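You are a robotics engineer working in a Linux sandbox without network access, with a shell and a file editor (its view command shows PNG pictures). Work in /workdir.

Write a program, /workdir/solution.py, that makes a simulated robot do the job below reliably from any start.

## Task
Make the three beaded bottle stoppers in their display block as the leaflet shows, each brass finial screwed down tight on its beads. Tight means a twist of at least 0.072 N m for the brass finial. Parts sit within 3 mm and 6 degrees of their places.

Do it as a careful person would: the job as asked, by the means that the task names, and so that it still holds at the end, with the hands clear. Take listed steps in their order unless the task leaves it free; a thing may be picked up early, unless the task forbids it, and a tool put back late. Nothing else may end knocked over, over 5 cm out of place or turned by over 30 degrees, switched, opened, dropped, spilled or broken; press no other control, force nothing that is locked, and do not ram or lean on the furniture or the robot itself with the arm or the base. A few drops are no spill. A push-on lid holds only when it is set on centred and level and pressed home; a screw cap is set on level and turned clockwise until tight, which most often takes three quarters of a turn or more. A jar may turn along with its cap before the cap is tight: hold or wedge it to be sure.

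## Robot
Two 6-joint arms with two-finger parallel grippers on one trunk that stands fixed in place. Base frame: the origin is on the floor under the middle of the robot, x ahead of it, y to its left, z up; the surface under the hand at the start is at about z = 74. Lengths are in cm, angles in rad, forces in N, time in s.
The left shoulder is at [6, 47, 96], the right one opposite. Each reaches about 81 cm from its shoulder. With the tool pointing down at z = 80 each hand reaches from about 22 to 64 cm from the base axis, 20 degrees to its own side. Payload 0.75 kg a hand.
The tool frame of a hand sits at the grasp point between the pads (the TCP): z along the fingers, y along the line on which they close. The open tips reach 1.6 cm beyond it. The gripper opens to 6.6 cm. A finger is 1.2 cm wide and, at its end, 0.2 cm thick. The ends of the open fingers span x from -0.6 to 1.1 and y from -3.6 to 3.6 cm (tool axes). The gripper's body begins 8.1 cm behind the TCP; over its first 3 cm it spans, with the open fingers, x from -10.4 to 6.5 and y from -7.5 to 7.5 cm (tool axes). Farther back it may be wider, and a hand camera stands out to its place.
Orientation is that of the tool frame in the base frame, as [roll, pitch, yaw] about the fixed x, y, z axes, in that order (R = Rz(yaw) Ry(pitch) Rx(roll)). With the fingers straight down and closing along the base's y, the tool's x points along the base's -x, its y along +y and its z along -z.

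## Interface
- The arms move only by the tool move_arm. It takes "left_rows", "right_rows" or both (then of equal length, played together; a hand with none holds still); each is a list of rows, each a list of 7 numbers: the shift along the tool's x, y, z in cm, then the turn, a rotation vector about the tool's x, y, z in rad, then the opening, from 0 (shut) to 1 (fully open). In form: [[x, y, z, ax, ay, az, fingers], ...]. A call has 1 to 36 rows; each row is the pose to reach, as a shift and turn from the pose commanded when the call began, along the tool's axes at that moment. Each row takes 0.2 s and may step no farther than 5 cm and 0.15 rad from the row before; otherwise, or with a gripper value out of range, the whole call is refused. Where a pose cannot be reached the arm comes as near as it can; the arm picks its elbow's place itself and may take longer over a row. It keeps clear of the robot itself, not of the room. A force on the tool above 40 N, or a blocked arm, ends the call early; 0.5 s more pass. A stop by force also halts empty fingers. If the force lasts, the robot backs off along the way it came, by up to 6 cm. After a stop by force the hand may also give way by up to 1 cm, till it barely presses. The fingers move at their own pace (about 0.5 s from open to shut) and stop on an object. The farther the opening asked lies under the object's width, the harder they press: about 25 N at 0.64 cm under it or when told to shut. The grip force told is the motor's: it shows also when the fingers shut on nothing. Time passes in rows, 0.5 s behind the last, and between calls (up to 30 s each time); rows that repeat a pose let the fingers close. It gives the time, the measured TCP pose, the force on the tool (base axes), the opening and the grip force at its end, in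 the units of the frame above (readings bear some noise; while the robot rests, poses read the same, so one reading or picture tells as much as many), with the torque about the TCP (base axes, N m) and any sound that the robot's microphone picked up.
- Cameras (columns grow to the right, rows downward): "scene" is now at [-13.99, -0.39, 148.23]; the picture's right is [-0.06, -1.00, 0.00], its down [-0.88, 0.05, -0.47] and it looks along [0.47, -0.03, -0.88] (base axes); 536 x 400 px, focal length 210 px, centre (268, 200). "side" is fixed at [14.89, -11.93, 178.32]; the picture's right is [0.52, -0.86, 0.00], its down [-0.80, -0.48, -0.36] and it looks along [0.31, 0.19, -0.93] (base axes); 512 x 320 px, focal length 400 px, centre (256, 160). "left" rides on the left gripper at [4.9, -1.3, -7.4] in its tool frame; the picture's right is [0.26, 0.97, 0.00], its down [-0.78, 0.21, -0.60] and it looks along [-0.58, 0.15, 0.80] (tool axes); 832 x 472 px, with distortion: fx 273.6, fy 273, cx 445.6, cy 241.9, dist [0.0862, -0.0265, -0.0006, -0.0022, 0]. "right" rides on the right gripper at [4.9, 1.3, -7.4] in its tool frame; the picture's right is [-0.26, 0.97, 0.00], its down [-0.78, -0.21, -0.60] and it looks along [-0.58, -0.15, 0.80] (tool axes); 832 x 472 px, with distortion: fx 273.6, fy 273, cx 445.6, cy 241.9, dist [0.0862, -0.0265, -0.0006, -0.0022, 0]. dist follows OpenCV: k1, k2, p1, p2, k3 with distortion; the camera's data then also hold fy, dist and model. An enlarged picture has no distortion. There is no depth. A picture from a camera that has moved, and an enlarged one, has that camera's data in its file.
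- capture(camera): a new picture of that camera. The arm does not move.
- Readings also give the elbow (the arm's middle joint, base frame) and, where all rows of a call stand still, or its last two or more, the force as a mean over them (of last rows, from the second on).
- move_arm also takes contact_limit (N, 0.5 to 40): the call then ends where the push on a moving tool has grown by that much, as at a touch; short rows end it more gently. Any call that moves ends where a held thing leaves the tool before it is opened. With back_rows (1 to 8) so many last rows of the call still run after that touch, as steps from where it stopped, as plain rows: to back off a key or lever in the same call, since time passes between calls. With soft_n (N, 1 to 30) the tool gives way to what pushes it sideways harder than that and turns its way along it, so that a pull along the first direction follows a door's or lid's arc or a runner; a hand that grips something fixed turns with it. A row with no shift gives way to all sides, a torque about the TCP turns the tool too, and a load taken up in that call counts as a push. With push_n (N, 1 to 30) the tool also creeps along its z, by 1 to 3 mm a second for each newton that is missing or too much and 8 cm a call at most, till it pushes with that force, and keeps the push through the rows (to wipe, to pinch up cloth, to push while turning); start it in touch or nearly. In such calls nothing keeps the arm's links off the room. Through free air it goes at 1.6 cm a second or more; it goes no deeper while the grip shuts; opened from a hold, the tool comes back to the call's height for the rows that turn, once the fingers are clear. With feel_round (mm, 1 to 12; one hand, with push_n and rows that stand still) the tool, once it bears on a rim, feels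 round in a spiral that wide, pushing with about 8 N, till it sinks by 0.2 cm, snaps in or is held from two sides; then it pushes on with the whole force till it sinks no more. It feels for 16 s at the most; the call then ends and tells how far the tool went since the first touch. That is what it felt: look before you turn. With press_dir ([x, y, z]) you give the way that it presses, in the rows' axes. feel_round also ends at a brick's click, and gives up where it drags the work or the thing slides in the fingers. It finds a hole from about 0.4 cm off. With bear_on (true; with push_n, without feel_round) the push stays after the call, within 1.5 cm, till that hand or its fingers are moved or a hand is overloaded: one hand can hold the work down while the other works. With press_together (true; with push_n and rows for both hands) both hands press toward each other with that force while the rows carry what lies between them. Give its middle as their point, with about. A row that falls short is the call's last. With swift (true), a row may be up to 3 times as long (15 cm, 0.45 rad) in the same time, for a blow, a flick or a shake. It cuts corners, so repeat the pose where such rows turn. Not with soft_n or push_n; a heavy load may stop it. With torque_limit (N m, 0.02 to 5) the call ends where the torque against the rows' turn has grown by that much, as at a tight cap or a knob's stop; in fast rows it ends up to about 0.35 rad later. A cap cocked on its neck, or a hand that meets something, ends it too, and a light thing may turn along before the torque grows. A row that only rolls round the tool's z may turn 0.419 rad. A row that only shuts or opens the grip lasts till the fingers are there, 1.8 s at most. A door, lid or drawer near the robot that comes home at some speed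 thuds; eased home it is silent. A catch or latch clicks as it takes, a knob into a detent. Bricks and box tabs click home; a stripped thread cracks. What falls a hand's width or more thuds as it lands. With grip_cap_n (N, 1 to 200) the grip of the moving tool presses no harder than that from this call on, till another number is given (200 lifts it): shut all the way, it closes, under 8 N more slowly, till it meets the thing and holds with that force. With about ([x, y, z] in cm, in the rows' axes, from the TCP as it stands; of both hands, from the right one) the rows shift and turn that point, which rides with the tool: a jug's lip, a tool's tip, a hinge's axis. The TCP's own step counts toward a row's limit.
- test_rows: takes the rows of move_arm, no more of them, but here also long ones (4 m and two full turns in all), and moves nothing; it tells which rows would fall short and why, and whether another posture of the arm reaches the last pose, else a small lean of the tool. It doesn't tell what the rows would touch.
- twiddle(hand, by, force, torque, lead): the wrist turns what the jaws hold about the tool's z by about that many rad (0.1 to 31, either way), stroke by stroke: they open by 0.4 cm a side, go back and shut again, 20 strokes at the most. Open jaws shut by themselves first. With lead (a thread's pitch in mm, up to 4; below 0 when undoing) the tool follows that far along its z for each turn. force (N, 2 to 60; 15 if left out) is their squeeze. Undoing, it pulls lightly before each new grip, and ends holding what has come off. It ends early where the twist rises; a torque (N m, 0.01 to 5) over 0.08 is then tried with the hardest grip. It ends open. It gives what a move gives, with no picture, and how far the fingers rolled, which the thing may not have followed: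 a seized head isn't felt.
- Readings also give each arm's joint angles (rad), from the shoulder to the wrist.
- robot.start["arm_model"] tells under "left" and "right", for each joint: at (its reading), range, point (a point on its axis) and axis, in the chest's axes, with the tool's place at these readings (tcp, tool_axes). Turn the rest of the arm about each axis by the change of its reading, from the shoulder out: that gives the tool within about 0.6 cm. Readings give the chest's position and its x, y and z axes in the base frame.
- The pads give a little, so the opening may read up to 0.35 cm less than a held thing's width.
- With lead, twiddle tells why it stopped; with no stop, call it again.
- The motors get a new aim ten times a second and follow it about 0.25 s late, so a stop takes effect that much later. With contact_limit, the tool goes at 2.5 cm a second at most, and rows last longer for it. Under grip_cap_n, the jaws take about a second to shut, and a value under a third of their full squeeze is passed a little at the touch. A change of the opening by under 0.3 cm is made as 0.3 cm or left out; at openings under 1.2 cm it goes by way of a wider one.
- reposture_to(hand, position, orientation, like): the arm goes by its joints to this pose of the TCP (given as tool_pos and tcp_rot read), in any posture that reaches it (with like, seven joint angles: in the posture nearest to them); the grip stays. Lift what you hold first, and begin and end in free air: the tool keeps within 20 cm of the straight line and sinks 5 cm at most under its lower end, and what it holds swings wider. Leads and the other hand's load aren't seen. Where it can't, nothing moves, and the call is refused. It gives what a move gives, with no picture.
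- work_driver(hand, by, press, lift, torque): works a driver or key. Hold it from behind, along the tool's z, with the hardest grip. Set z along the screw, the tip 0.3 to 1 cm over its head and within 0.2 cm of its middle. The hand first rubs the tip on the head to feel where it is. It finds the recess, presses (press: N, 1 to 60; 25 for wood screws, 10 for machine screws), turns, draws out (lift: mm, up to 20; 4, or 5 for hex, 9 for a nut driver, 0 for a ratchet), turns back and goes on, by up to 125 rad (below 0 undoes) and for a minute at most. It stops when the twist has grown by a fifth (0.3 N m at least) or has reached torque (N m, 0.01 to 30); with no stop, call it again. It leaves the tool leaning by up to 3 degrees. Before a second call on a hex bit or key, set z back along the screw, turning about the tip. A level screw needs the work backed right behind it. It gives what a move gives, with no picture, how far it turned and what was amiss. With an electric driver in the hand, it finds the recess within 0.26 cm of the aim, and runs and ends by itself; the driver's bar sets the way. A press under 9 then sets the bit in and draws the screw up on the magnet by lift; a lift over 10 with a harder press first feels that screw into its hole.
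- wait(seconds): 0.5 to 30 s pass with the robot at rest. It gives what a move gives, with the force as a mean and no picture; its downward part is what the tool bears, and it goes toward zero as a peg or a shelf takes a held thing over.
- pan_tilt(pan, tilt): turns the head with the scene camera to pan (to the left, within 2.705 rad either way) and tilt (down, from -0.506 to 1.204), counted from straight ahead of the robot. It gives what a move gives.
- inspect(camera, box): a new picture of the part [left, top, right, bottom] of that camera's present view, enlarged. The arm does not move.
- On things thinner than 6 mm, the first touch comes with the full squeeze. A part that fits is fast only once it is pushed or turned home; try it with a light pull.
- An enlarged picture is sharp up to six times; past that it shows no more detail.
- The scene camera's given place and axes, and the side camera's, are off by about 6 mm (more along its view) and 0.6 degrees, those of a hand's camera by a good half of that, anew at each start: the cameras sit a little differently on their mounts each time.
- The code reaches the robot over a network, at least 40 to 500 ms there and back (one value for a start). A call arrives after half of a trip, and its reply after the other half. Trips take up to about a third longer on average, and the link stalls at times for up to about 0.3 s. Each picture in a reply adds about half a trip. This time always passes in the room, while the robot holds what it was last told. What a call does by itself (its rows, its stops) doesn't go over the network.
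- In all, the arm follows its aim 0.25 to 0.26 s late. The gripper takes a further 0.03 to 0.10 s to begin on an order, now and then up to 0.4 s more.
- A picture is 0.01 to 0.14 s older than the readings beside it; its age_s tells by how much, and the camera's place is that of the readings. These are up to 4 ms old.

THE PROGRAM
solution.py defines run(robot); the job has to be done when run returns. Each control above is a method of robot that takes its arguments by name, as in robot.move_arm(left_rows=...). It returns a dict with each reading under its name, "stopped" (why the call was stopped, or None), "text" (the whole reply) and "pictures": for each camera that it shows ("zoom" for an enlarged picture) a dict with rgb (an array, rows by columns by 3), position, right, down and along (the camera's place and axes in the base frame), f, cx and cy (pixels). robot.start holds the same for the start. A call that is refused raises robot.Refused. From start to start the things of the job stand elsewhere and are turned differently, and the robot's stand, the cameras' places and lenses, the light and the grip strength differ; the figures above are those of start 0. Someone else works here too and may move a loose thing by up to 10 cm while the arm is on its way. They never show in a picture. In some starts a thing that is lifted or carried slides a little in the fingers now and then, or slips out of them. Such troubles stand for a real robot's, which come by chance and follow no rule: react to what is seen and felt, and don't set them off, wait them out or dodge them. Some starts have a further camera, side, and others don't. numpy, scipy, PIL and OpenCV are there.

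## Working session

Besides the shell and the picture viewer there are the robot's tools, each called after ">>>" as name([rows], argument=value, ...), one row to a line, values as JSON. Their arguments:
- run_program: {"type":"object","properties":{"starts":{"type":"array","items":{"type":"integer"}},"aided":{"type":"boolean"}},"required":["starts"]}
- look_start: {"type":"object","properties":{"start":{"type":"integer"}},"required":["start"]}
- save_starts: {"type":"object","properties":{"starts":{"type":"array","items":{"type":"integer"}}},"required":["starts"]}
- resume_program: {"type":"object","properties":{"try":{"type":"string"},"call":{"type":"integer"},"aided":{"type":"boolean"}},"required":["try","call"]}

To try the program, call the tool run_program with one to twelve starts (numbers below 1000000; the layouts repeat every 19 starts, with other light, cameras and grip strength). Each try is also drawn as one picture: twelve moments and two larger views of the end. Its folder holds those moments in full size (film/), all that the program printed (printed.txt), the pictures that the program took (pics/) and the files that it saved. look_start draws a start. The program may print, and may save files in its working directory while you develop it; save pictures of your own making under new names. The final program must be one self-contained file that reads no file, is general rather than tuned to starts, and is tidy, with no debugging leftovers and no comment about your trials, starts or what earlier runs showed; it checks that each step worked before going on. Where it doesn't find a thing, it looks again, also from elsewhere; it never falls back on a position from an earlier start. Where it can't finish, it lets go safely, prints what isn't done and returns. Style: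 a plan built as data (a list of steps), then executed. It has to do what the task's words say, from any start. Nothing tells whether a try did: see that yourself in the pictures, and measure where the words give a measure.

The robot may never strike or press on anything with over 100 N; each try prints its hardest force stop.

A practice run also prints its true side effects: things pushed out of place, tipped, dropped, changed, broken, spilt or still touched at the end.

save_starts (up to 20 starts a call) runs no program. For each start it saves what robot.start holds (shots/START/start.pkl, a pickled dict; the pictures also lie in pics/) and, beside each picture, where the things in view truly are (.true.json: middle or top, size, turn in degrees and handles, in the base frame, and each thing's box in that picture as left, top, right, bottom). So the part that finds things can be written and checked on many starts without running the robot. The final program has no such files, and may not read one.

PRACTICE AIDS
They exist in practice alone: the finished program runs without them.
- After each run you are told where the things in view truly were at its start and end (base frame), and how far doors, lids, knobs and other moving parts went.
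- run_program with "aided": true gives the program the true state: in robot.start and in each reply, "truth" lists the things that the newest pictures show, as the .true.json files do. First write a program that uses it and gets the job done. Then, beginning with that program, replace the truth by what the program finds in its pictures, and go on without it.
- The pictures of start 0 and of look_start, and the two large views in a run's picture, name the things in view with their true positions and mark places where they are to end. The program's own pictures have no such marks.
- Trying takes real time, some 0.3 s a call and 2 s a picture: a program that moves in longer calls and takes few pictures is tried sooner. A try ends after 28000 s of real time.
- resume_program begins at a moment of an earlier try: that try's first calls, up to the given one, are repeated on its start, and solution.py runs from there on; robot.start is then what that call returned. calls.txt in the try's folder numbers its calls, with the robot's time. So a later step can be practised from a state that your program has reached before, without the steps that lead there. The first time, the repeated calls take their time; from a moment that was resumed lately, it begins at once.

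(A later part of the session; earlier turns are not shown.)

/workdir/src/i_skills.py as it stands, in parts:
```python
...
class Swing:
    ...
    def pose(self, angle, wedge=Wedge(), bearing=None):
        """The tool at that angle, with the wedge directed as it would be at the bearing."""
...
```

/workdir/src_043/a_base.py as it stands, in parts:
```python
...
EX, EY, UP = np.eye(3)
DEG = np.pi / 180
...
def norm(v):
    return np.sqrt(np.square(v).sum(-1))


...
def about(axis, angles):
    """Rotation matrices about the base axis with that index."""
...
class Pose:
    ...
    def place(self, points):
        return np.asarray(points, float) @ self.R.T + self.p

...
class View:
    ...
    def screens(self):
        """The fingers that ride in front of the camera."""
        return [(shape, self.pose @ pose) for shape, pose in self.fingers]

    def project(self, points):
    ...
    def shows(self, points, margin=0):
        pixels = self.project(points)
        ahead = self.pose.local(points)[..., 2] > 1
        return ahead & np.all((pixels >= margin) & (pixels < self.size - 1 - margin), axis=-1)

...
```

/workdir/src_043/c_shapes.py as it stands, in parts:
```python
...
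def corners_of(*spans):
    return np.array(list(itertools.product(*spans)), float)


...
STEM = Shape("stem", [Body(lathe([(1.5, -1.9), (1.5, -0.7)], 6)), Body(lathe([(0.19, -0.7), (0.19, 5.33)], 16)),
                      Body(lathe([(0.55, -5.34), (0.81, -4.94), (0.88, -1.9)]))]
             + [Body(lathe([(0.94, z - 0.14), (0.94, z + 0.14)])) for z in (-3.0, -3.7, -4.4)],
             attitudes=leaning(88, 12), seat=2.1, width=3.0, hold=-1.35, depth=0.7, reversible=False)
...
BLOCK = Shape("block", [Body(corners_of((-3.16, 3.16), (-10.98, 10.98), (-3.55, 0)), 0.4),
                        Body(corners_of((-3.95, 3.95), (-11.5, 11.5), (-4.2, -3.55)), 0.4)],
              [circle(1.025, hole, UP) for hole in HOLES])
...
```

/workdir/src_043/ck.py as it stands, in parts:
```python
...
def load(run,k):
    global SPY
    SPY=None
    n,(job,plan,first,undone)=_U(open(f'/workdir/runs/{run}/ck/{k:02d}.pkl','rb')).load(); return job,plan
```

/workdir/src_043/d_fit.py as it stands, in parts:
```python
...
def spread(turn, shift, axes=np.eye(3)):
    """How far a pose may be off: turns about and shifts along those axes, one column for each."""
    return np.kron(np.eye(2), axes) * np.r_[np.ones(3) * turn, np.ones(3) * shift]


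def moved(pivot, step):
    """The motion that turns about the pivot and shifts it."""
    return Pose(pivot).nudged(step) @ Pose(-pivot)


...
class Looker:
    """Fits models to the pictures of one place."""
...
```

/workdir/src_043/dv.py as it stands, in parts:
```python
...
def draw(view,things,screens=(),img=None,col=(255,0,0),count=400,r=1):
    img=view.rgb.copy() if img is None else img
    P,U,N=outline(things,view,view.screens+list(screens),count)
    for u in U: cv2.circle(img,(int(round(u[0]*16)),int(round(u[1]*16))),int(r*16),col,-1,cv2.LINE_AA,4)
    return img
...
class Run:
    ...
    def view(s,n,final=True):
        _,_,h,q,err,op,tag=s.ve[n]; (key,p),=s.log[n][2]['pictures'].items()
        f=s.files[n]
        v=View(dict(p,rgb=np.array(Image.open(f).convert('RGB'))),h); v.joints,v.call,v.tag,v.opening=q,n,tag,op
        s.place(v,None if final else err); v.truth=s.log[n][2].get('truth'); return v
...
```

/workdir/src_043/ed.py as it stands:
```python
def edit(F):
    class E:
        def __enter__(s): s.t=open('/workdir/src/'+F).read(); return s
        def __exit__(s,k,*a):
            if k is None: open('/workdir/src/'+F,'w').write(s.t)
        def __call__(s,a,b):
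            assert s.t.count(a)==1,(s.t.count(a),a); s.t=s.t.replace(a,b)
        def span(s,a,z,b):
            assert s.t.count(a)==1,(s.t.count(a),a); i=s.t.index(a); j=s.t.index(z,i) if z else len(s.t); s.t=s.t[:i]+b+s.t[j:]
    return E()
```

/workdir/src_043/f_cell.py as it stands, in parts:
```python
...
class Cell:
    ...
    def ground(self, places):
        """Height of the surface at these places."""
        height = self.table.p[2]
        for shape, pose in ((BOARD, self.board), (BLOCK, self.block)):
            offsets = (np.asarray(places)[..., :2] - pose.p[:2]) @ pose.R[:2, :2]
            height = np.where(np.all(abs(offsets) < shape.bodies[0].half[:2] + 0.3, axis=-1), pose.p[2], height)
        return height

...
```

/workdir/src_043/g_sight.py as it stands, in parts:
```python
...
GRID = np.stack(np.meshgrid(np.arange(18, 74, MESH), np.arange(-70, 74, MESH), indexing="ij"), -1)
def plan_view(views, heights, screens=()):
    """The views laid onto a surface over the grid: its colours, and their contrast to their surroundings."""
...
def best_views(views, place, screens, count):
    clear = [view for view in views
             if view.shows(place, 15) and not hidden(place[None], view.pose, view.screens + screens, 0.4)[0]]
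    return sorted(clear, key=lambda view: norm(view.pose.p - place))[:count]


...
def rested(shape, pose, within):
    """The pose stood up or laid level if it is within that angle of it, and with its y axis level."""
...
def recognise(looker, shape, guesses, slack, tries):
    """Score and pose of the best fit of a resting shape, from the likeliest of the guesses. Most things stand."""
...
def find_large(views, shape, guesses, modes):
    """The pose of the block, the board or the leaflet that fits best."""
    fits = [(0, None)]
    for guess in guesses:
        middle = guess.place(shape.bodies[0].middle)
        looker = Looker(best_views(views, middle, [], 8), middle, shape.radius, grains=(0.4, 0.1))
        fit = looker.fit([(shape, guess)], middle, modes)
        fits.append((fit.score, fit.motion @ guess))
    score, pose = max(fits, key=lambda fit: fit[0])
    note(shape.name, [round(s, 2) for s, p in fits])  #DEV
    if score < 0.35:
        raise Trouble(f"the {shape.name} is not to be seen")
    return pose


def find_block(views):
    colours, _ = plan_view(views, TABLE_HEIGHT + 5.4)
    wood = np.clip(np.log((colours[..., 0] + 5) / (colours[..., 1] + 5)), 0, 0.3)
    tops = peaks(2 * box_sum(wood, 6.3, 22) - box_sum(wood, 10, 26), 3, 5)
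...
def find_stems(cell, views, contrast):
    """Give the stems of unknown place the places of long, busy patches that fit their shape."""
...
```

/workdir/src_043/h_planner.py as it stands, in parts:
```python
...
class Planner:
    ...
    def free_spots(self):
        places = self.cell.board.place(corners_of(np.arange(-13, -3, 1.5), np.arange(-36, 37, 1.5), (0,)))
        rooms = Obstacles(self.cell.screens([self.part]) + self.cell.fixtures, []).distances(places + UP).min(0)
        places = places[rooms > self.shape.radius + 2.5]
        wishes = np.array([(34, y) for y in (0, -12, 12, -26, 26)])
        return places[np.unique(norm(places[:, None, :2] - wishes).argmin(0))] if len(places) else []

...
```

View /tmp/s.png

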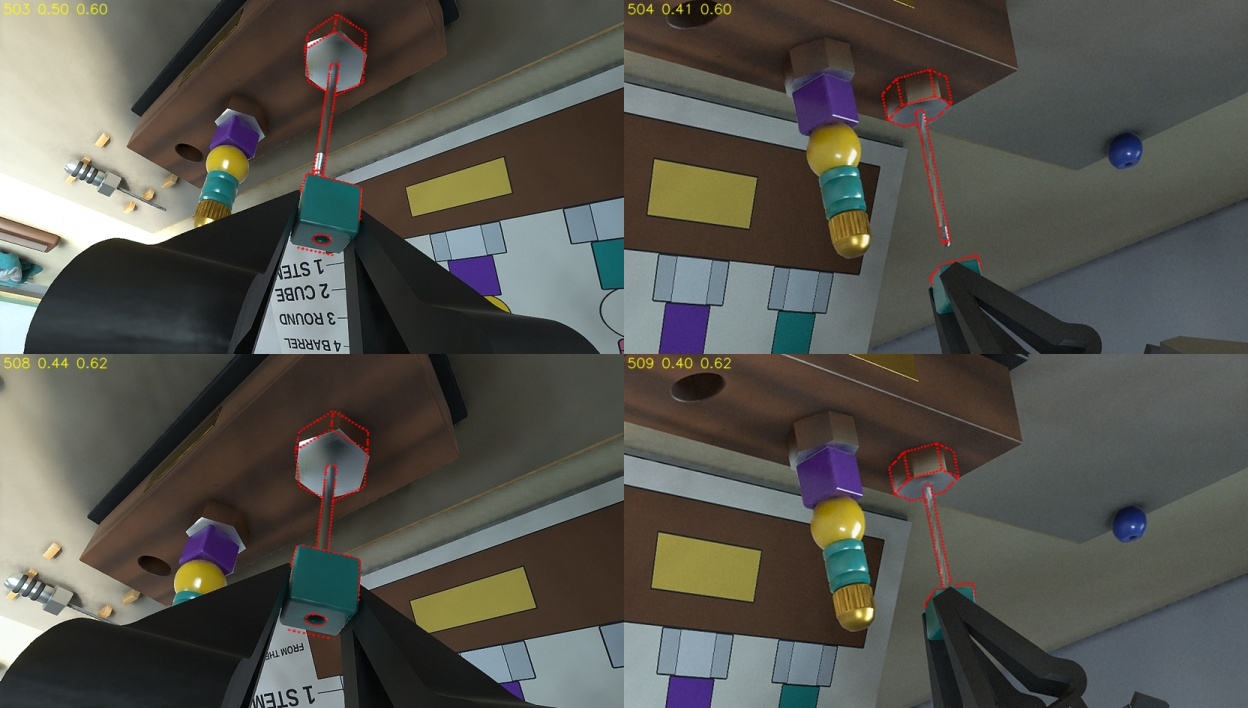

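```bash
cd /workdir/src; cat ck.py env.py mock.py; cat dv.py | head -70; ls ../runs/046_start89/pics | head -5; nproc; free -g | head -2
```

```text
# load a checkpoint offline
import glob,os,sys
os.chdir('/tmp')
for f in sorted(glob.glob('/workdir/src/[a-j]_*.py'))+['/workdir/src/spy.py','/workdir/src/dv.py']: exec(compile(open(f).read(),f,'exec'))
def load(run,k):
    global SPY
    SPY=None
    n,(job,plan,first,undone)=_U(open(f'/workdir/runs/{run}/ck/{k:02d}.pkl','rb')).load(); return job,plan
import glob
for f in sorted(glob.glob('/workdir/src/[a-j]_*.py'))+['/workdir/src/dv.py']: exec(compile(open(f).read(),f,'exec'))
import pickle,numpy as np
from scipy.spatial.transform import Rotation
class Mock:
    """kinematic stand-in"""
    class Refused(Exception): pass
    def __init__(s,n,G):
        s.G=G; s.start=pickle.load(open(f'/workdir/shots/{n%19}/start.pkl','rb')); s.r={k:v for k,v in s.start.items() if k!='pictures'}
        s.K={h:G['Kinematics'](s.start['arm_model'][h],np.array(s.start['chest position'])) for h in ('left','right')}
        s.q={h:s.K[h].joints_of(s.r[h+'_joint angles']) for h in s.K}; s.cmd={h:s.K[h].tool(s.q[h]) for h in s.K}; s.r['clock']=0
        s.mount={h:s.cmd[h].inverse()@G['View'](s.start['pictures'][h],h).told for h in s.K}; s.calls=0; s.jaw=lambda h,w:w
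    def set(s,h,P,near=None):
        q=s.K[h].solve(P,s.q[h] if near is None else near,-.02)
        if q is None: print('MOCK unreachable',h,P.p); return
        if near is None and abs(q-s.q[h]).max()>.6: print('MOCK jump',h,q-s.q[h])
        s.q[h]=q; q=q-s.K[h].lead(q,np.zeros(6)); T=s.K[h].tool(q)
        s.r[h+'_tool_pos']=T.p.tolist(); s.r[h+'_tcp_rot']=Rotation.from_matrix(T.R).as_euler('xyz').tolist(); s.r[h+'_joint angles']=np.insert(q*s.K[h].signs,2,0).tolist()
    def reply(s,**k): s.calls+=1; s.r['clock']+=.3; return dict(s.r,stopped=None,text='',pictures={},**k)
    def reposture_to(s,hand,position,orientation,like):
        P=s.G['Pose'](np.array(position),Rotation.from_euler('xyz',orientation).as_matrix()); s.cmd[hand]=P; s.set(hand,P,s.K[hand].joints_of(like)); return s.reply()
    def move_arm(s,left_rows=None,right_rows=None):
        for h,rows in (('left',left_rows),('right',right_rows)):
            if not rows: continue
            assert len(rows)<=36; last=c=s.cmd[h]
            for r in rows:
                P=c@s.G['Pose'](np.array(r[:3]),s.G['spin'](r[3:6])); g=last.gap_to(P)
                assert np.linalg.norm(g[:3])<.15 and np.linalg.norm(g[3:])<5 and 0<=r[6]<=1
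                s.set(h,P); last=P; s.r[h+'_opening']=s.jaw(h,r[6]*6.6)
            s.cmd[h]=last; s.r['clock']+=.2*len(rows)+.5
        return s.reply()
    def capture(s,camera,key=None):
        C=s.K[camera].tool(s.K[camera].joints_of(s.r[camera+'_joint angles']))@s.mount[camera]
        p=dict(s.start['pictures'][camera],position=C.p,right=C.R[:,0],down=C.R[:,1],along=C.R[:,2])
        return dict(text='',stopped=None,pictures={key or camera:p})
    def inspect(s,camera,box):
        assert 0<=box[0]<box[2]<=832 and 0<=box[1]<box[3]<=472,box
        return s.capture(camera,'zoom')
# dev helpers
import pickle,time,sys,glob,os
sys.path.insert(0,'/workdir/dev'); sys.path.insert(0,'/workdir/tools')
from sheet import sheet
from truth import truth
np.set_printoptions(precision=2,suppress=True,linewidth=200)
def tpose(t):
    h=(t['yaw']+90)*DEG
    R=about(2,h)@about(1,t['tilt']*DEG)@about(2,np.pi/2)
    return Pose(np.array(t['centre'],float),R)
def shape_of(name):
    for s in (CUBE,ROUND,BARREL,FINIAL,STEM,BLOCK,BOARD):
        if s.name in name: return s
def draw(view,things,screens=(),img=None,col=(255,0,0),count=400,r=1):
    img=view.rgb.copy() if img is None else img
    P,U,N=outline(things,view,view.screens+list(screens),count)
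    for u in U: cv2.circle(img,(int(round(u[0]*16)),int(round(u[1]*16))),int(r*16),col,-1,cv2.LINE_AA,4)
    return img
def old_views(run,s):
    st=pickle.load(open(f'/workdir/shots/{s}/start.pkl','rb'))
    K={h:Kinematics(st['arm_model'][h],np.array(st['chest position'])) for h in HANDS}
    old=pickle.load(open(f'/workdir/dev/cal{s}.pkl','rb'))
    for h in HANDS: K[h].errors=old[h]*np.r_[K[h].signs,np.ones(10)]
    V=[]
    for l in pickle.load(open(f'/workdir/runs/{run}/log.pkl','rb')):
        h=l['cam']
        if h not in HANDS: V.append(None); continue
        v=View(l['pic'],h); r=l['read']; v.tag=l.get('tag'); v.read=r
        T=Pose(np.array(r[h+'_tool_pos']),Rotation.from_euler('xyz',r[h+'_tcp_rot']).as_matrix())
        v.joints=K[h].solve(T,K[h].joints_of(r[h+'_joint angles']),-.1)
        v.pose=K[h].true_camera(v.joints,v.told); v.tool=K[h].tool(v.joints+K[h].bend(v.joints))
        v.fingers=fingers_of(v.pose.inverse()@v.tool,r[h+'_opening']); V.append(v)
    return V,K
_truth=truth
def truth(s):
    T=_truth(s%19)
    if not any('block' in t['name'] for t in T):
        st=[t for t in T if 'stem' in t['name']]
        T.append(dict(name='display block',centre=[st[0]['centre'][0]-.1,max(t['centre'][1] for t in st)+19,77.3],yaw=-90,tilt=0))
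    return T
from PIL import Image
class Run:
    def __init__(s,name):
        s.dir=f'/workdir/runs/{name}'; d=pickle.load(open(s.dir+'/spy.pkl','rb')); s.log,s.events=d['log'],d['events']; s.start=s.log[0][2]
        s.K={h:Kinematics(s.start['arm_model'][h],np.array(s.start['chest position'])) for h in HANDS}
        s.ve={e[1]:e for e in s.events if e[0]=='view'}; s.off=d.get('offset',0)
        for e in s.ve.values(): s.K[e[2]].errors=e[4]
        s.seed=int(name.split('start')[1].split('_')[0])
        F=sorted([f for f in glob.glob(s.dir+'/pics/*.png') if not os.path.basename(f).startswith('000_')],key=lambda f:int(os.path.basename(f).split('_')[0]))
        N=[n for n,e in enumerate(s.log) if n and e[2]['pictures']]; s.files=dict(zip(N[::-1],F[::-1]))
        if len(N)!=len(F): print('pictures',len(N),len(F))
    def view(s,n,final=True):
        _,_,h,q,err,op,tag=s.ve[n]; (key,p),=s.log[n][2]['pictures'].items()
        f=s.files[n]
        v=View(dict(p,rgb=np.array(Image.open(f).convert('RGB'))),h); v.joints,v.call,v.tag,v.opening=q,n,tag,op
        s.place(v,None if final else err); v.truth=s.log[n][2].get('truth'); return v
    def place(s,v,err=None):
        K=s.K[v.camera]; v.pose=K.true_camera(v.joints,v.told,err); v.tool=K.tool(v.joints+K.bend(v.joints,err)); v.fingers=fingers_of(v.pose.inverse()@v.tool,v.opening)
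    def views(s,f): return [s.view(n) for n,e in s.ve.items() if f(e[6])]
def rest_pose(t):
    P=tpose(t); S=shape_of(t['name'])
    if S is STEM: P=Pose(P.p,P.R@about(2,np.pi/6))
    if S is BLOCK: P=Pose(P.p+2.1*UP)
    if S is BOARD: P=Pose(P.p+.1*UP)
    return S,P
def note(*a): print(*a)
000_left.json
000_left.png
000_right.json
000_right.png
000_scene.json
2
               total        used        free      shared  buff/cache   available
Mem:               3           0           3           0           0           3
```

```bash
cd /workdir/src; cat d_fit.py | sed -n 60,145p; sed -n '/^def find_parts/,/^def read_leaflet/p' g_sight.py; grep -n "^def " g_sight.py
```

```text
        if reach not in self.maps:
            rows, columns = np.indices(self.slopes.shape[:2], np.float32)
            maps = []
            for bearing in np.arange(BEARINGS) * np.pi / BEARINGS:
                c, s = np.float32([np.cos(bearing), np.sin(bearing)])
                across = norm(c * self.slopes[..., :3] + s * self.slopes[..., 3:])
                along = norm(s * self.slopes[..., :3] - c * self.slopes[..., 3:])
                beside = [cv2.remap(across, columns + way * c, rows + way * s, cv2.INTER_LINEAR) for way in (-1, 1)]
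                strength = np.maximum(across - 1.5 * along, 0) ** 2 * (across >= np.maximum(*beside))
                strength /= strength + np.float32(2 * self.faint) ** 2
                grown = cv2.dilate(strength, cv2.getStructuringElement(cv2.MORPH_ELLIPSE, (2 * reach + 1,) * 2))
                maps.append(cv2.GaussianBlur(grown, (0, 0), 0.7 * reach))
            self.maps[reach] = np.array(maps)
        return self.maps[reach]


@dataclass
class Fit:
    motion: Pose
    score: float


def search(things, pivot, modes, patches, rounds=((2, 1200), (2, 400), (1, 400), (1, 300))):
    """A random search over the modes for the state in which the things' outlines meet most edges."""
    random, count = np.random.default_rng(0), modes.shape[1]
    state, root = np.zeros(count), 1.2 * np.eye(count)
    for reach, tries in rounds:
        motion, steps = moved(pivot, modes @ state), random.normal(size=(tries, count)) @ root
        steps[0] = 0
        scores, total = np.zeros(tries), 1
        for patch in patches:
            points, pixels, normals = outline([(shape, motion @ pose) for shape, pose in things], patch.view, patch.screens, 60)
            flows = flow(patch.view, points, motion.place(pivot), modes) * patch.zoom
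            maps = patch.nearness(reach)
            spots = np.rint(patch.local(pixels) + np.tensordot(steps, flows, 1)).astype(int)
            spots = np.clip(spots, 0, np.array(maps.shape[:0:-1]) - 1)
            bearings = np.rint(heading_of(normals.T) / np.pi * BEARINGS).astype(int) % BEARINGS
            scores += maps[bearings, spots[..., 1], spots[..., 0]].sum(1)
            total += len(points)
        best = np.argsort(0.004 * norm(state + steps) ** 2 - scores / total)[:16]
        scatter = steps[best] - steps[best[0]]
        state, root = state + steps[best[0]], np.linalg.cholesky(scatter.T @ scatter / 24 + 1e-3 * np.eye(count)).T
    return state, scores[best[0]] / total


def polish(things, pivot, modes, patches, state, reaches):
    """Least squares on the edges next to the outlines. Gives the state and the share of outline that is met."""
    for reach in reaches:
        motion = moved(pivot, modes @ state)
        normal, pull, met, total = np.eye(len(state)), -state, 0.0, 10.0
        for patch in patches:
            points, pixels, normals = outline([(shape, motion @ pose) for shape, pose in things], patch.view, patch.screens)
            if len(points):
                offsets, strength = patch.crests(pixels, normals, np.ceil(2 * reach))
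                weights = strength * np.exp(-0.5 * (offsets / reach) ** 2)
                rows, best = np.arange(len(points)), weights.argmax(1)
                weight, miss = weights[rows, best], offsets[rows, best]
                rates = np.einsum("mnj,nj->nm", flow(patch.view, points, motion.place(pivot), modes), normals) * patch.zoom
                normal += rates.T * weight @ rates / reach ** 2
                pull += rates.T * weight @ miss / reach ** 2
                met, total = met + weight.sum(), total + len(points)
        state = state + np.linalg.solve(normal, pull)
    return state, met / total


class Looker:
    """Fits models to the pictures of one place."""

    def __init__(self, views, centre, radius, screens=(), grains=(0.1, 0.04)):
        self.views = [view for view in views if view.pose.local(centre)[2] > 3]
        self.coarse, self.fine = ([Patch(view, centre, radius, grain, list(screens)) for view in self.views]
                                  for grain in grains)

    def glance(self, shape, pose, slack):
        """Roughly how well the shape fits when it is only shifted."""
        modes = spread(0, slack)[:, 3:5]
        return search([(shape, pose)], pose.p, modes, self.coarse, ((1, 600),))[1]

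    def fit(self, things, pivot, modes):
        """The better of the fits next to the given place and next to the result of a search."""
        modes, found = modes[:, norm(modes.T) > 0], []
        for state in (np.zeros(modes.shape[1]), search(things, pivot, modes, self.coarse)[0]):
            state, _ = polish(things, pivot, modes, self.coarse, state, (1.5, 1.0))
            found.append(polish(things, pivot, modes, self.fine, state, (2.0, 1.4, 1.0, 1.0)))
        state, score = max(found, key=lambda one: one[1] - 0.01 * one[0] @ one[0])
        return Fit(moved(pivot, modes @ state), score)
def find_parts(cell, views):
    _, contrast = plan_view(views, cell.ground(GRID) + 0.9, [(BLOCK, cell.block)])
    find_stems(cell, views, contrast)
    find_small(cell, views, contrast)
12:def plan_view(views, heights, screens=()):
30:def box_sum(plan, depth, width):
35:def peaks(plan, count, spacing):
41:def slid(plan, heading, distance):
45:def standing_out(plan, blur, distance):
52:def best_views(views, place, screens, count):
58:def colour_misses(views, place):
69:def colours_at(views, place):
74:def rested(shape, pose, within):
84:def find_bore(view, pose, before):
101:def recognise(looker, shape, guesses, slack, tries):
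116:def find_large(views, shape, guesses, modes):
131:def find_block(views):
139:def find_board(views, height):
147:def find_leaflet(views, points, block, table):
161:def read_leaflet(views, leaflet, parts):
173:def free_ground(cell):
182:def find_stems(cell, views, contrast):
203:def find_small(cell, views, contrast):
230:def find_parts(cell, views):
```

```bash
cd /workdir; awk '/STEP 7/,/STEP 8/' runs/046_start91/log.txt | cut -c1-200 | head -20; sed -n '/^def free_ground/,/^def find_parts/p;/^def rested/,/^def find_large/p' src/g_sight.py; sed -n '/^class Shape/,$p' src/c_shapes.py | head -110
```

```text
 365  830.4 ==== STEP 7 put on the steel stem (left stopper) cpu 155
 365  830.4 way steel stem R(0,5) >@37,-25(30,5) R(30,-35) >(15,53)
 367  842.5 examine steel stem [(0.57, 'steel stem')] [ 56.65 -29.33  76.63] [-0.05  0.01  0.1 ] [ 1.   -0.01  0.  ]
 367  842.5 way steel stem R(-1,5) >@37,-25(30,5) R(30,-35) >(15,55)
 370  852.0 gripped steel stem 2.9 [-1.15  0.07  0.88] [-1.13  0.    0.81]
 376  864.2 way steel stem R(30,-35) >(15,55)
 378  867.6 examine steel stem [(0.3, 'steel stem')] [ 37.07 -25.31  76.6 ] [-0.09 -0.01 -0.14] [0.97 0.25 0.02]
 378  867.6 TROUBLE put on the steel stem (left stopper) the steel stem is not where it was 
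 378  867.6 way steel stem R(-1,30) >@37,-25(-30,30) R(-30,-35) >(15,54)
 380  875.8 examine steel stem [(0.51, 'steel stem')] [ 56.76 -23.2   76.59] [ 0.15 -0.03  0.04] [ 1.   -0.02  0.03]
 380  875.8 way steel stem R(-1,30) >@37,-6(120,30) R(120,-30) >(15,59)
 382  883.6 gripped steel stem 2.9 [-0.98 -0.06  1.32] [-0.97  0.    1.34]
 389  900.8 way steel stem R(120,-30) >(15,59)
 391  906.5 examine steel stem [(0.51, 'steel stem')] [37.29 -5.86 76.64] [ 0.02 -0.06 -0.14] [-0.52  0.85  0.07]
 391  906.5 way steel stem R(121,-25) >(15,61)
 393  912.6 gripped steel stem 2.9 [-0.96 -0.02  0.01] [-0.96  0.    0.04]
 398  922.2    base [(0.6, array([ 0.04, -0.03, -0.06])), (0.6, array([-0.1 , -0.52, -0.29]))]
 398  922.2    part 0.64 [ 0.18 -3.14 -0.29 -0.32  0.06 -0.24]
 399  926.4    above [0.01 0.05 0.12]  | true [57.1, 2.9, 85.0] yaw -75.0 tilt 0
 400  928.6    lowered [-0.11  0.02 -0.21] [-1.4, -2.9, 0.5]
def rested(shape, pose, within):
    """The pose stood up or laid level if it is within that angle of it, and with its y axis level."""
    axes = pose.R @ about(0, np.pi) if shape.reversible and pose.axis[2] < 0 else pose.R
    tilt = angle_between(axes[:, 2], UP)
    square = np.round(tilt / (np.pi / 2)) * np.pi / 2
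    tilt = square if abs(tilt - square) < within and shape is not STEM else tilt
    heading = heading_of(axes[:, 2]) if 0 < tilt < np.pi else heading_of(axes[:, 0]) * (shape in (CUBE, STEM))
    return Pose(pose.p, about(2, heading) @ about(1, tilt))


def find_bore(view, pose, before):
    """A cube's pose with its z through the face that shows the bore.

    If none shows it, it is in a face that is turned away, most likely along the axis that it had before.
    """
    def mark(axes):
        facing = axes[:, 2] @ unit(view.pose.p - pose.p)
        if abs(facing) < 0.3:
            return 0.45 + 0.02 * abs(axes[:, 2] @ before)
        face = Pose(pose.p + CUBE.top * np.sign(facing) * axes[:, 2], axes)
        inner, outer = (np.log(view.sample(view.project(face.place(lathe([(radius, 0) for radius in radii])))) + 15)
                        for radii in ((0.08, 0.16, 0.24), (0.55, 0.65)))
        return np.percentile(norm(inner - np.median(outer, axis=0)), 70)

    return rested(CUBE, Pose(pose.p, max((np.roll(pose.R, turn, axis=1) for turn in range(3)), key=mark)), 0.15)


def recognise(looker, shape, guesses, slack, tries):
    """Score and pose of the best fit of a resting shape, from the likeliest of the guesses. Most things stand."""
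    def standing(pose):
        return pose.axis[2] > 0.9

    guesses, fits = sorted(guesses, key=lambda guess: -looker.glance(shape, guess, slack)), []
    for guess in list(filter(standing, guesses))[:2] + list(itertools.filterfalse(standing, guesses))[:tries]:
        tilt = 0.1 if shape in (ROUND, STEM) and not standing(guess) else 0.02
        fit = looker.fit([(shape, guess)], guess.p, spread([tilt, tilt, 0.15], [slack, slack, 0.15]))
        pose = rested(shape, fit.motion @ guess, 0.15)
        doubt = 0.08 * (shape is not STEM and not standing(guess)) + 0.5 * max(abs(pose.p[2] - guess.p[2]) - 0.3, 0)
        fits.append((fit.score - doubt, pose))
    return max(fits, key=lambda fit: fit[0])


def find_large(views, shape, guesses, modes):
def free_ground(cell):
    """Where on the grid an unseen part could lie: near the board, where nothing known stands."""
    spots = np.dstack([GRID, cell.ground(GRID) + 0.9])
    free = np.all(abs(cell.board.local(spots)[..., :2] - [3, 0]) < [23, 54], axis=-1)
    free &= (cell.leaflet.local(spots)[..., 0] < -1) | (abs(cell.leaflet.local(spots)[..., 1]) > 24)
    free[free] = Obstacles(cell.screens(), []).distances(spots[free]).min(0) > 0.5
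    return free & np.all([norm(spots - hole) > 1.8 for hole in cell.block.place(HOLES)], axis=0)


def find_stems(cell, views, contrast):
    """Give the stems of unknown place the places of long, busy patches that fit their shape."""
    busy = cv2.GaussianBlur(np.minimum(standing_out(contrast.mean(2, keepdims=True), 0.25, 1.25), 0.15), (0, 0), 0.6 / MESH)
    bars = np.array([np.min([slid(busy, heading, step) for step in (-2.4, -1.2, 0, 1.2, 2.4)], axis=0)
                     for heading in np.arange(12) * np.pi / 12])
    missing = [part for part in cell.parts if part.shape is STEM and part.pose is None]
    for _ in range(len(missing) + 6):
        tops = peaks(bars.max(0) * free_ground(cell), 1, 1) if missing else []
        for row, column in tops:
            place, screens = np.r_[GRID[row, column], cell.ground(GRID[row, column]) + 1.35], cell.screens()
            looker = Looker(best_views(views, place, screens, 4), place, 8, screens, grains=(0.2, 0.07))
            along = level(bars[:, row, column].argmax() * np.pi / 12)
            guesses = [Pose(place + axes[:, 2] * ahead, axes) for axes in STEM.attitudes
                       if abs(axes[:, 2] @ along) > 0.92 for ahead in (1, 2.5)]
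            score, pose = recognise(looker, STEM, guesses, 0.6, 3)
            note("stem?", place, round(score, 2), pose.p, pose.axis)  #DEV
            bars[:, norm(GRID - place[:2]) < 1.5] = 0
            if score > 0.35:
                missing.pop().pose = pose


def find_small(cell, views, contrast):
    """Give the beads and finials of unknown place the places of spots that fit their colour and shape."""
    missing = [part for part in cell.parts if part.shape is not STEM and part.pose is None]
    kinds, screens = {(part.shape, part.colour) for part in cell.parts if part.shape is not STEM}, cell.screens()
    light = contrast.mean(2, keepdims=True)
    shadeless = np.dstack([1.5 * (contrast - light), np.maximum(light, 0.3 * light)])
    plan, sightings = standing_out(shadeless, 0.5, 2.0) * free_ground(cell), []
    for at in peaks(plan, len(missing) + 6 if missing else 0, 1.5):
        place = np.r_[GRID[at], cell.ground(GRID[at]) + 0.9]
        near = best_views(views, place, screens, 4)
        colours = colours_at(near, place) if near else []
        if any(part.colour in colours for part in missing):
            looker, grounds = Looker(near, place, 2.2, screens), set(cell.ground(place + lathe([(0.8, 0)], 4)))
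            fits = {shape: recognise(looker, shape, [shape.standing(place, axes, ground) for ground in grounds
                                                     for axes in shape.attitudes], 0.35, 2)
                    for shape in {shape for shape, colour in kinds if colour in colours}}
            best = max(score for score, _ in fits.values())
            sightings.append({(shape, colour): (score + 0.3 * min(plan[at], 0.4) - 2 * miss, pose)
                              for shape, (score, pose) in fits.items() if score > max(0.3, best - 0.1)
                              for colour, miss in colour_misses(near, pose.p).items() if colour in colours})
            note("spot?", place, round(plan[at], 2), colours, {s.name: round(float(f[0]), 2) for s, f in fits.items()})  #DEV
    offers = [[sighting.get((part.shape, part.colour), (0, None)) for sighting in sightings] for part in missing]
    if sightings:
        for i, j in zip(*linear_sum_assignment([[-score for score, _ in row] for row in offers])):
            missing[i].pose = offers[i][j][1]


def find_parts(cell, views):
class Shape:
    """A thing made of convex bodies, with the lines that show on it.

    A part also has the attitudes in which it rests, the height of its seat over the block, and its grip:
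    the width, the height on the part, and how far beyond the TCP that height is held.
    """

    def __init__(self, name, bodies, lines=(), padding=0.2, attitudes=(), seat=0.0, width=0.0, hold=0.0, depth=0.95,
                 reversible=True):
        self.name, self.bodies, self.padding, self.attitudes, self.seat = name, bodies, padding, attitudes, seat
        self.width, self.hold, self.depth, self.reversible = width, hold, depth, reversible
        self.edges = np.concatenate([body.edges for body in bodies] + list(lines))
        fold = np.sum(self.edges[:, 2] * self.edges[:, 3], axis=1)
        self.sharp = (fold < np.cos(32 * DEG)) | (fold > 0.99999)
        self.corners = np.concatenate([body.corners for body in bodies])
        self.bottom, self.top = self.corners[:, 2].min(), self.corners[:, 2].max()
        self.radius = norm(self.corners).max()
        self.balls = np.array([(0, 0, body.middle[2] + z * max(body.half[2] - body.half[0], 0), body.half[0])
                               for body in bodies for z in (-1, 0, 1)])

    def standing(self, place, axes, ground):
        """The pose in which it rests on the ground with those axes."""
        return Pose(np.r_[place[:2], ground - (self.corners @ axes[2]).min()], axes)


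def bore(radius):
    return [circle(radius, 0.9 * end * UP, end * UP) for end in (-1, 1)]


def rounded_box(half, radius):
    corner = np.unique(abs(lathe(arc(radius, 0, 0, np.pi / 2, 4), 12)).round(6), axis=0)
    return np.concatenate([(corner + half - radius) * signs for signs in corners_of(*[(-1, 1)] * 3)])


def leaning(tilt, step, whole=360):
    """Axes whose z is tilted by so many degrees, toward headings a step apart."""
    return [about(2, heading * DEG) @ about(1, tilt * DEG) for heading in range(0, whole, step)]


CUBE = Shape("cube", [Body(rounded_box(np.array([0.925, 0.925, 0.895]), 0.1))], bore(0.29),
             attitudes=leaning(0, 15, 90) + leaning(90, 15, 180), seat=2.3, width=1.85)
ROUND = Shape("round", [Body(lathe(arc(1.146, 0, -0.9, 0.9, 9)))], bore(0.345),
              attitudes=leaning(0, 360) + leaning(55, 24) + leaning(75, 24) + leaning(90, 20, 180), seat=4.1, width=2.3)
BARREL = Shape("barrel", [Body(lathe([(0.755, 0.9 * end), (0.865, 0.785 * end), (0.865, 0.54 * end), (0.81, 0.45 * end)]))
                          for end in (-1, 1)] + [Body(lathe([(0.81, -0.45), (0.865, -0.36), (0.865, 0.36), (0.81, 0.45)]))],
               bore(0.34), attitudes=leaning(0, 360) + leaning(90, 18, 180), seat=5.9, width=1.73)
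FINIAL = Shape("finial", [Body(lathe([(0.81, -0.85), (0.81, 0.15)] + [(r, 0.15 + 0.77 * z) for r, z in arc(0.795, 0, 0.2, 1.45, 6)]))],
               [circle(0.81, 0.15 * UP)], attitudes=leaning(0, 360) + leaning(90, 18) + leaning(180, 360), seat=7.65, width=1.6, depth=1.08, reversible=False)
STEM = Shape("stem", [Body(lathe([(1.5, -1.9), (1.5, -0.7)], 6)), Body(lathe([(0.19, -0.7), (0.19, 5.33)], 16)),
                      Body(lathe([(0.55, -5.34), (0.81, -4.94), (0.88, -1.9)]))]
             + [Body(lathe([(0.94, z - 0.14), (0.94, z + 0.14)])) for z in (-3.0, -3.7, -4.4)],
             attitudes=leaning(88, 12), seat=2.1, width=3.0, hold=-1.35, depth=0.7, reversible=False)
COLLAR, ROD = Shape("collar", STEM.bodies[:1]), Shape("rod", STEM.bodies[1:2])
HOLES = np.outer([7, 0, -7], EY)
BLOCK = Shape("block", [Body(corners_of((-3.16, 3.16), (-10.98, 10.98), (-3.55, 0)), 0.4),
                        Body(corners_of((-3.95, 3.95), (-11.5, 11.5), (-4.2, -3.55)), 0.4)],
              [circle(1.025, hole, UP) for hole in HOLES])
BOARD = Shape("board", [Body(corners_of((-16, 16), (-40, 40), (-1.2, -0.2)), 1.0),
                        Body(corners_of((-15.6, 15.6), (-39.6, 39.6), (-0.2, 0)), 1.0)], padding=0)
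TABLE = Shape("table", [Body(corners_of((-45, 45), (-150, 150), (-9, 0)), 99)], padding=0)
LEAFLET = Shape("leaflet", [Body(corners_of((0, 0.2), (-21, 21), (0.25, 30.25)), 1.0)], padding=0.4)
REST = Shape("rest", [Body(corners_of((0, 1.3), (-1.2, 1.2), (-4.6, 3.2)), 9)], padding=0)
FINGERS = [Shape("finger", [
    Body(np.r_[corners_of((-0.3, 0.7), (0, 0.2 * side), (1.6,)), corners_of((-2.8, 2.0), (0, 2.7 * side), (-4.8,))], 9),
    Body(np.r_[corners_of((0, 2.75), (0, 2.9 * side), (-6, -4.2)), corners_of((-2, 2.3), (0, 2.9 * side), (-8,))], 9)])
    for side in (-1, 1)]


def fingers_of(tool, opening):
    return [(finger, tool @ Pose(EY * side * opening / 2)) for finger, side in zip(FINGERS, (-1, 1))]


def hidden(points, camera, things, swell):
    """Which of the points any of the things hides from a camera at that pose."""
    behind = np.zeros(len(points), bool)
    for shape, pose in things:
        eye, local = pose.local(camera.p), pose.local(points)
        for body in shape.bodies:
            behind |= body.hides(eye, local, swell)
    return behind


def outline(things, view, screens=(), count=120):
    """Evenly spread samples of the things' edges that show: points, pixels and normals in the picture."""
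    edges = []
    for shape, pose in things:
        ahead = np.einsum("nsj,nj->ns", shape.edges[:, 2:], unit(pose.local(view.pose.p) - shape.edges[:, 0]))
        rim = ahead.prod(1) < 0
        edge = shape.edges[rim | (shape.sharp & (ahead.min(1) > 0.1))]
        edges.append(np.stack([pose.place(edge[:, 0]), edge[:, 1] @ pose.R.T], 1))
    points, runs = np.concatenate(edges).transpose(1, 0, 2)
    runs = view.project(points + runs / 2) - view.project(points - runs / 2)
    lengths = np.cumsum(norm(runs) * view.shows(points, 3))
    picks = np.searchsorted(lengths, (np.arange(count) + 0.5) / count * lengths[-1])
    picks = picks[view.shows(points[picks], 3)]
    picks = picks[~hidden(points[picks], view.pose, things, -0.02)]
    picks = picks[~hidden(points[picks], view.pose, screens, 0.08)]
    return points[picks], view.project(points[picks]), unit(runs[picks, ::-1] * [1, -1])
```

```bash
cd /workdir/src; cat > t53.py <<'EOF'
exec(open('/workdir/src/env.py').read())
R=Run('046_start91'); last=None
for n in range(365,800):
    T=R.log[n][2].get('truth') or []
    s=[(t['centre'],t['yaw'],t['tilt']) for t in T if 'stem' in t['name'] and t['centre'][0]<50 and t['centre'][1]<-15]
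    if s and s!=last: print(n,R.log[n][0],s); last=s
ims=[R.view(378).rgb]
c=np.array([35.8,-25.6,77])
for n in range(700,794):
    if n in R.ve:
        v=R.view(n)
        if v.shows(c[None],60)[0] and norm(v.pose.p-c)<32:
            u=v.project(c[None])[0].astype(int); x,y=np.clip(u-[104,59],0,[832-208,472-118]); ims.append(cv2.resize(v.rgb[y:y+118,x:x+208],(832,472),interpolation=cv2.INTER_CUBIC))
ims=(ims+[ims[0]*0]*4)[:4]
cv2.imwrite('/tmp/s.png',cv2.resize(np.vstack([np.hstack(ims[:2]),np.hstack(ims[2:])])[...,::-1],None,fx=.75,fy=.75))
EOF
python3 t53.py; grep "stem?" ../runs/046_start91/log.txt | sed -n 4,20p
```

```text
372 move_arm [([37.5, -25.0, 79.6], -59.0, 90)]
373 move_arm [([37.5, -25.1, 77.3], -59.0, 90)]
374 move_arm [([37.6, -25.0, 76.8], -59.0, 90)]
375 move_arm [([35.8, -25.6, 77.3], -71.0, 58)]
  84  154.8 stem? [55.5   4.25 80.78] 0.18 [55.44  1.68 80.78] [-0.13 -0.99  0.04]
  84  154.8 stem? [ 55.75 -12.75  80.78] 0.2 [ 56.26 -11.39  80.83] [-0.12  0.99  0.07]
  84  154.8 stem? [ 54.25 -14.25  80.78] 0.14 [ 56.27 -12.88  80.86] [0.83 0.55 0.01]
  84  154.8 stem? [ 53.75 -23.    76.58] 0.51 [ 56.61 -23.17  76.56] [ 1.   -0.01  0.01]
 711 1601.1 stem? [ 34.   -27.    76.58] 0.3 [ 35.35 -26.03  76.71] [0.99 0.1  0.06]
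 711 1601.1 stem? [ 55.   -12.25  80.78] 0.18 [ 54.08 -11.77  80.74] [-0.09  0.99  0.09]
 711 1601.1 stem? [ 54.25 -14.    80.78] 0.15 [ 54.61 -13.14  80.88] [0.55 0.84 0.01]
 711 1601.1 stem? [ 31.   -26.    75.38] 0.12 [ 31.75 -28.4   75.55] [ 0.34 -0.94  0.05]
 711 1601.1 stem? [ 32.5  -26.25  75.38] 0.29 [ 35.87 -26.55  75.83] [0.99 0.05 0.16]
 711 1601.1 stem? [ 35.5  -26.75  76.58] 0.23 [ 34.34 -24.46  76.42] [-0.01  0.99 -0.13]
 711 1601.1 stem? [ 55.   -10.75  80.78] 0.17 [ 54.17 -10.54  80.74] [-0.13  0.99  0.08]
 793 1769.5 stem? [ 54.75 -11.5   80.83] 0.14 [ 57.5  -11.72  80.96] [ 1.   -0.07  0.02]
 793 1769.5 stem? [ 33.75 -27.    75.38] 0.24 [ 36.26 -27.47  75.47] [ 0.98 -0.19  0.03]
 793 1769.5 stem? [58.5   5.   80.83] 0.15 [55.7   5.32 80.93] [-0.97 -0.06  0.21]
 793 1769.5 stem? [ 55.5  -14.    80.83] 0.16 [ 55.72 -15.78  80.98] [-0.21 -0.97  0.15]
 793 1769.5 stem? [ 57.   -15.5   80.83] 0.13 [ 54.62 -14.87  81.03] [-0.99  0.16  0.05]
 793 1769.5 stem? [ 31.   -26.    75.38] 0.2 [ 32.87 -23.34  75.46] [0.19 0.96 0.21]Traceback (most recent call last):
  File "/workdir/src/t53.py", line 15, in <module>
    cv2.imwrite('/tmp/s.png',cv2.resize(np.vstack([np.hstack(ims[:2]),np.hstack(ims[2:])])[...,::-1],None,fx=.75,fy=.75))
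                                                   ~~~~~~~~~^^^^^^^^^
    return _nx.concatenate(arrs, 1, dtype=dtype, casting=casting)
           ~~~~~~~~~~~~~~~^^^^^^^^^^^^^^^^^^^^^^^^^^^^^^^^^^^^^^^
ValueError: all the input array dimensions except for the concatenation axis must match exactly, but along dimension 0, the array at index 0 has size 474 and the array at index 1 has size 472
```

View /tmp/s.png

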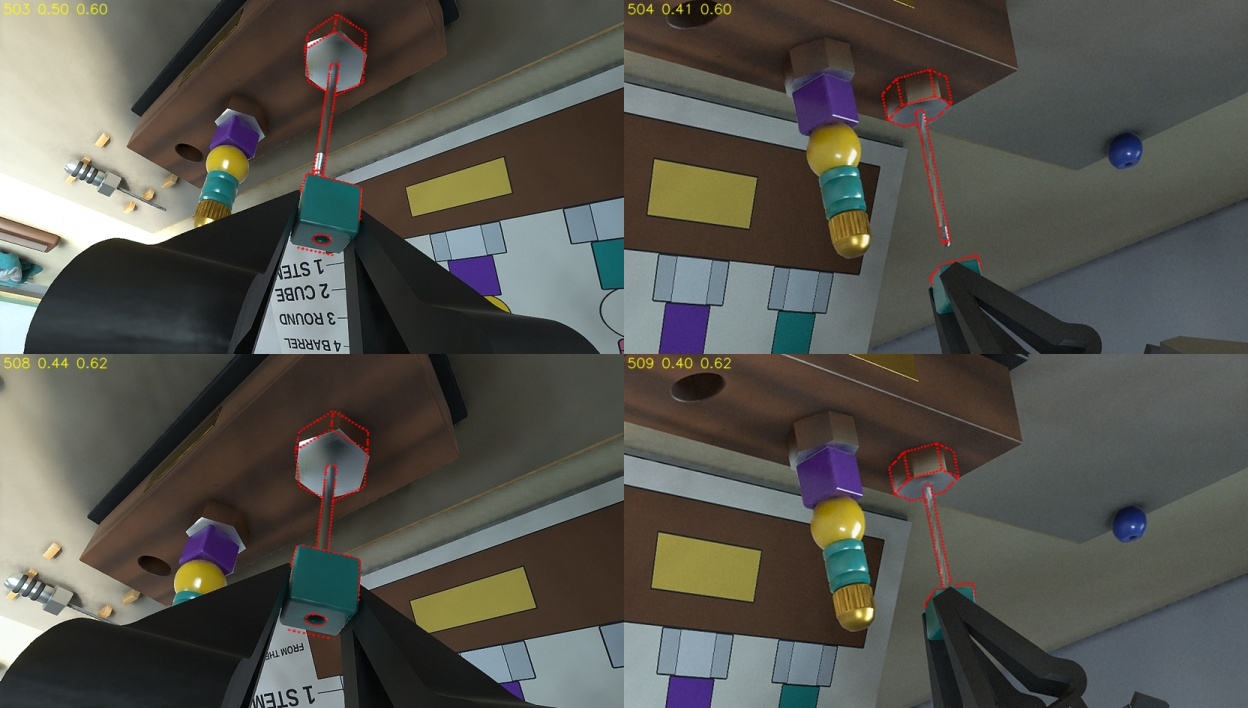

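```bash
cd /workdir/src; python3 - <<'EOF'
exec(open('/workdir/src/ed.py').read())
with edit('g_sight.py') as e:
    e('''    return max(fits, key=lambda fit: fit[0])


def find_large''', '''    score, pose = max(fits, key=lambda fit: fit[0])
    if shape is STEM and score < 0.45:
        collar = pose.place(STEM.hold * UP)
        for guess in (moved(collar, np.r_[-tip * pose.R[:, 1], 0, 0, 0]) @ pose for tip in (15 * DEG, 30 * DEG)):
            fit = looker.fit([(shape, guess)], collar, spread(0.12, [0.7, 0.7, 0.2]))
            fits.append((fit.score - 0.03, rested(shape, fit.motion @ guess, 0)))
    return max(fits, key=lambda fit: fit[0])


def find_large''')
    e('''    """Score and pose of the best fit of a resting shape, from the likeliest of the guesses. Most things stand."""''',
      '''    """Score and pose of the best fit of a resting shape, from the likeliest of the guesses.

    Most things stand. A stem may have tipped up over the board's edge.
    """''')
with edit('h_planner.py') as e:
    e("corners_of(np.arange(-13, -3, 1.5), np.arange(-36, 37, 1.5), (0,))", "corners_of(np.arange(self.shape.radius - 14.3, -3, 1.5), np.arange(-33, 34, 1.5), (0,))")
EOF
cat > t53.py <<'EOF'
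exec(open('/workdir/src/ck.py').read())
R=Run('046_start91'); job,plan=load('046_start91',13); cell=job.cell
part=[p for p in cell.parts if p.shape is STEM and p.pose is None][0]
v=R.view(378); g=Pose(np.array([37.16,-25.3,76.74]),about(2,30*DEG)@about(1,88*DEG))
sc,pose=recognise(Looker([v],g.p,STEM.radius+.8,cell.screens([part])),STEM,[g],.4,1); print(sc,pose.p,pose.axis)
ims=[draw(v,[(STEM,pose)])]
for a,b in((690,712),(712,794),(800,888)):
    V=[R.view(n) for n in range(a,b) if n in R.ve]; V=[v for v in V if v.rgb.shape[0]==472]; print(len(V))
    part.pose=None; _, contrast = plan_view(V, cell.ground(GRID) + 0.9, [(BLOCK, cell.block)]); find_stems(cell,V,contrast)
    if part.pose:
        v=best_views(V,part.pose.p,[],1)[0]; u=v.project(part.pose.p[None])[0].astype(int); x,y=np.clip(u-[104,59],0,[832-208,472-118]); ims.append(draw(v,[(STEM,part.pose)],r=.5)[y:y+118,x:x+208])
ims=[cv2.resize(i,(624,354),interpolation=cv2.INTER_CUBIC) for i in (ims+[ims[0]*0]*4)[:4]]
cv2.imwrite('/tmp/s.png',np.vstack([np.hstack(ims[:2]),np.hstack(ims[2:])])[...,::-1])
EOF
python3 t53.py
```

```text
0.5902674920253835 [ 35.47 -25.63  77.39] [0.8  0.27 0.54]
6
stem? [ 34.   -27.    76.58] 0.53 [ 35.42 -25.71  77.43] [0.79 0.28 0.55]
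40
stem? [55.5   5.5  80.78] 0.18 [57.18  1.94 81.28] [ 0.15 -0.93  0.35]
stem? [ 55.   -13.75  80.78] 0.15 [ 55.72 -11.48  80.95] [0.34 0.94 0.06]
stem? [ 33.75 -27.    75.38] 0.25 [ 35.77 -26.51  76.23] [0.87 0.16 0.46]
stem? [ 31.   -26.    75.38] 0.2 [ 32.87 -23.34  75.46] [0.19 0.96 0.21]
stem? [54.    5.5  80.78] 0.16 [53.34  5.86 80.69] [-0.9   0.43  0.05]
stem? [59.25  6.   80.78] 0.14 [59.89  5.9  80.76] [0.69 0.72 0.1 ]
stem? [ 35.5  -26.5   76.58] 0.23 [ 33.78 -29.5   76.5 ] [-0.01 -1.    0.03]
43
stem? [ 34.   -27.    76.58] 0.54 [ 35.44 -25.69  77.45] [0.78 0.28 0.56]
```

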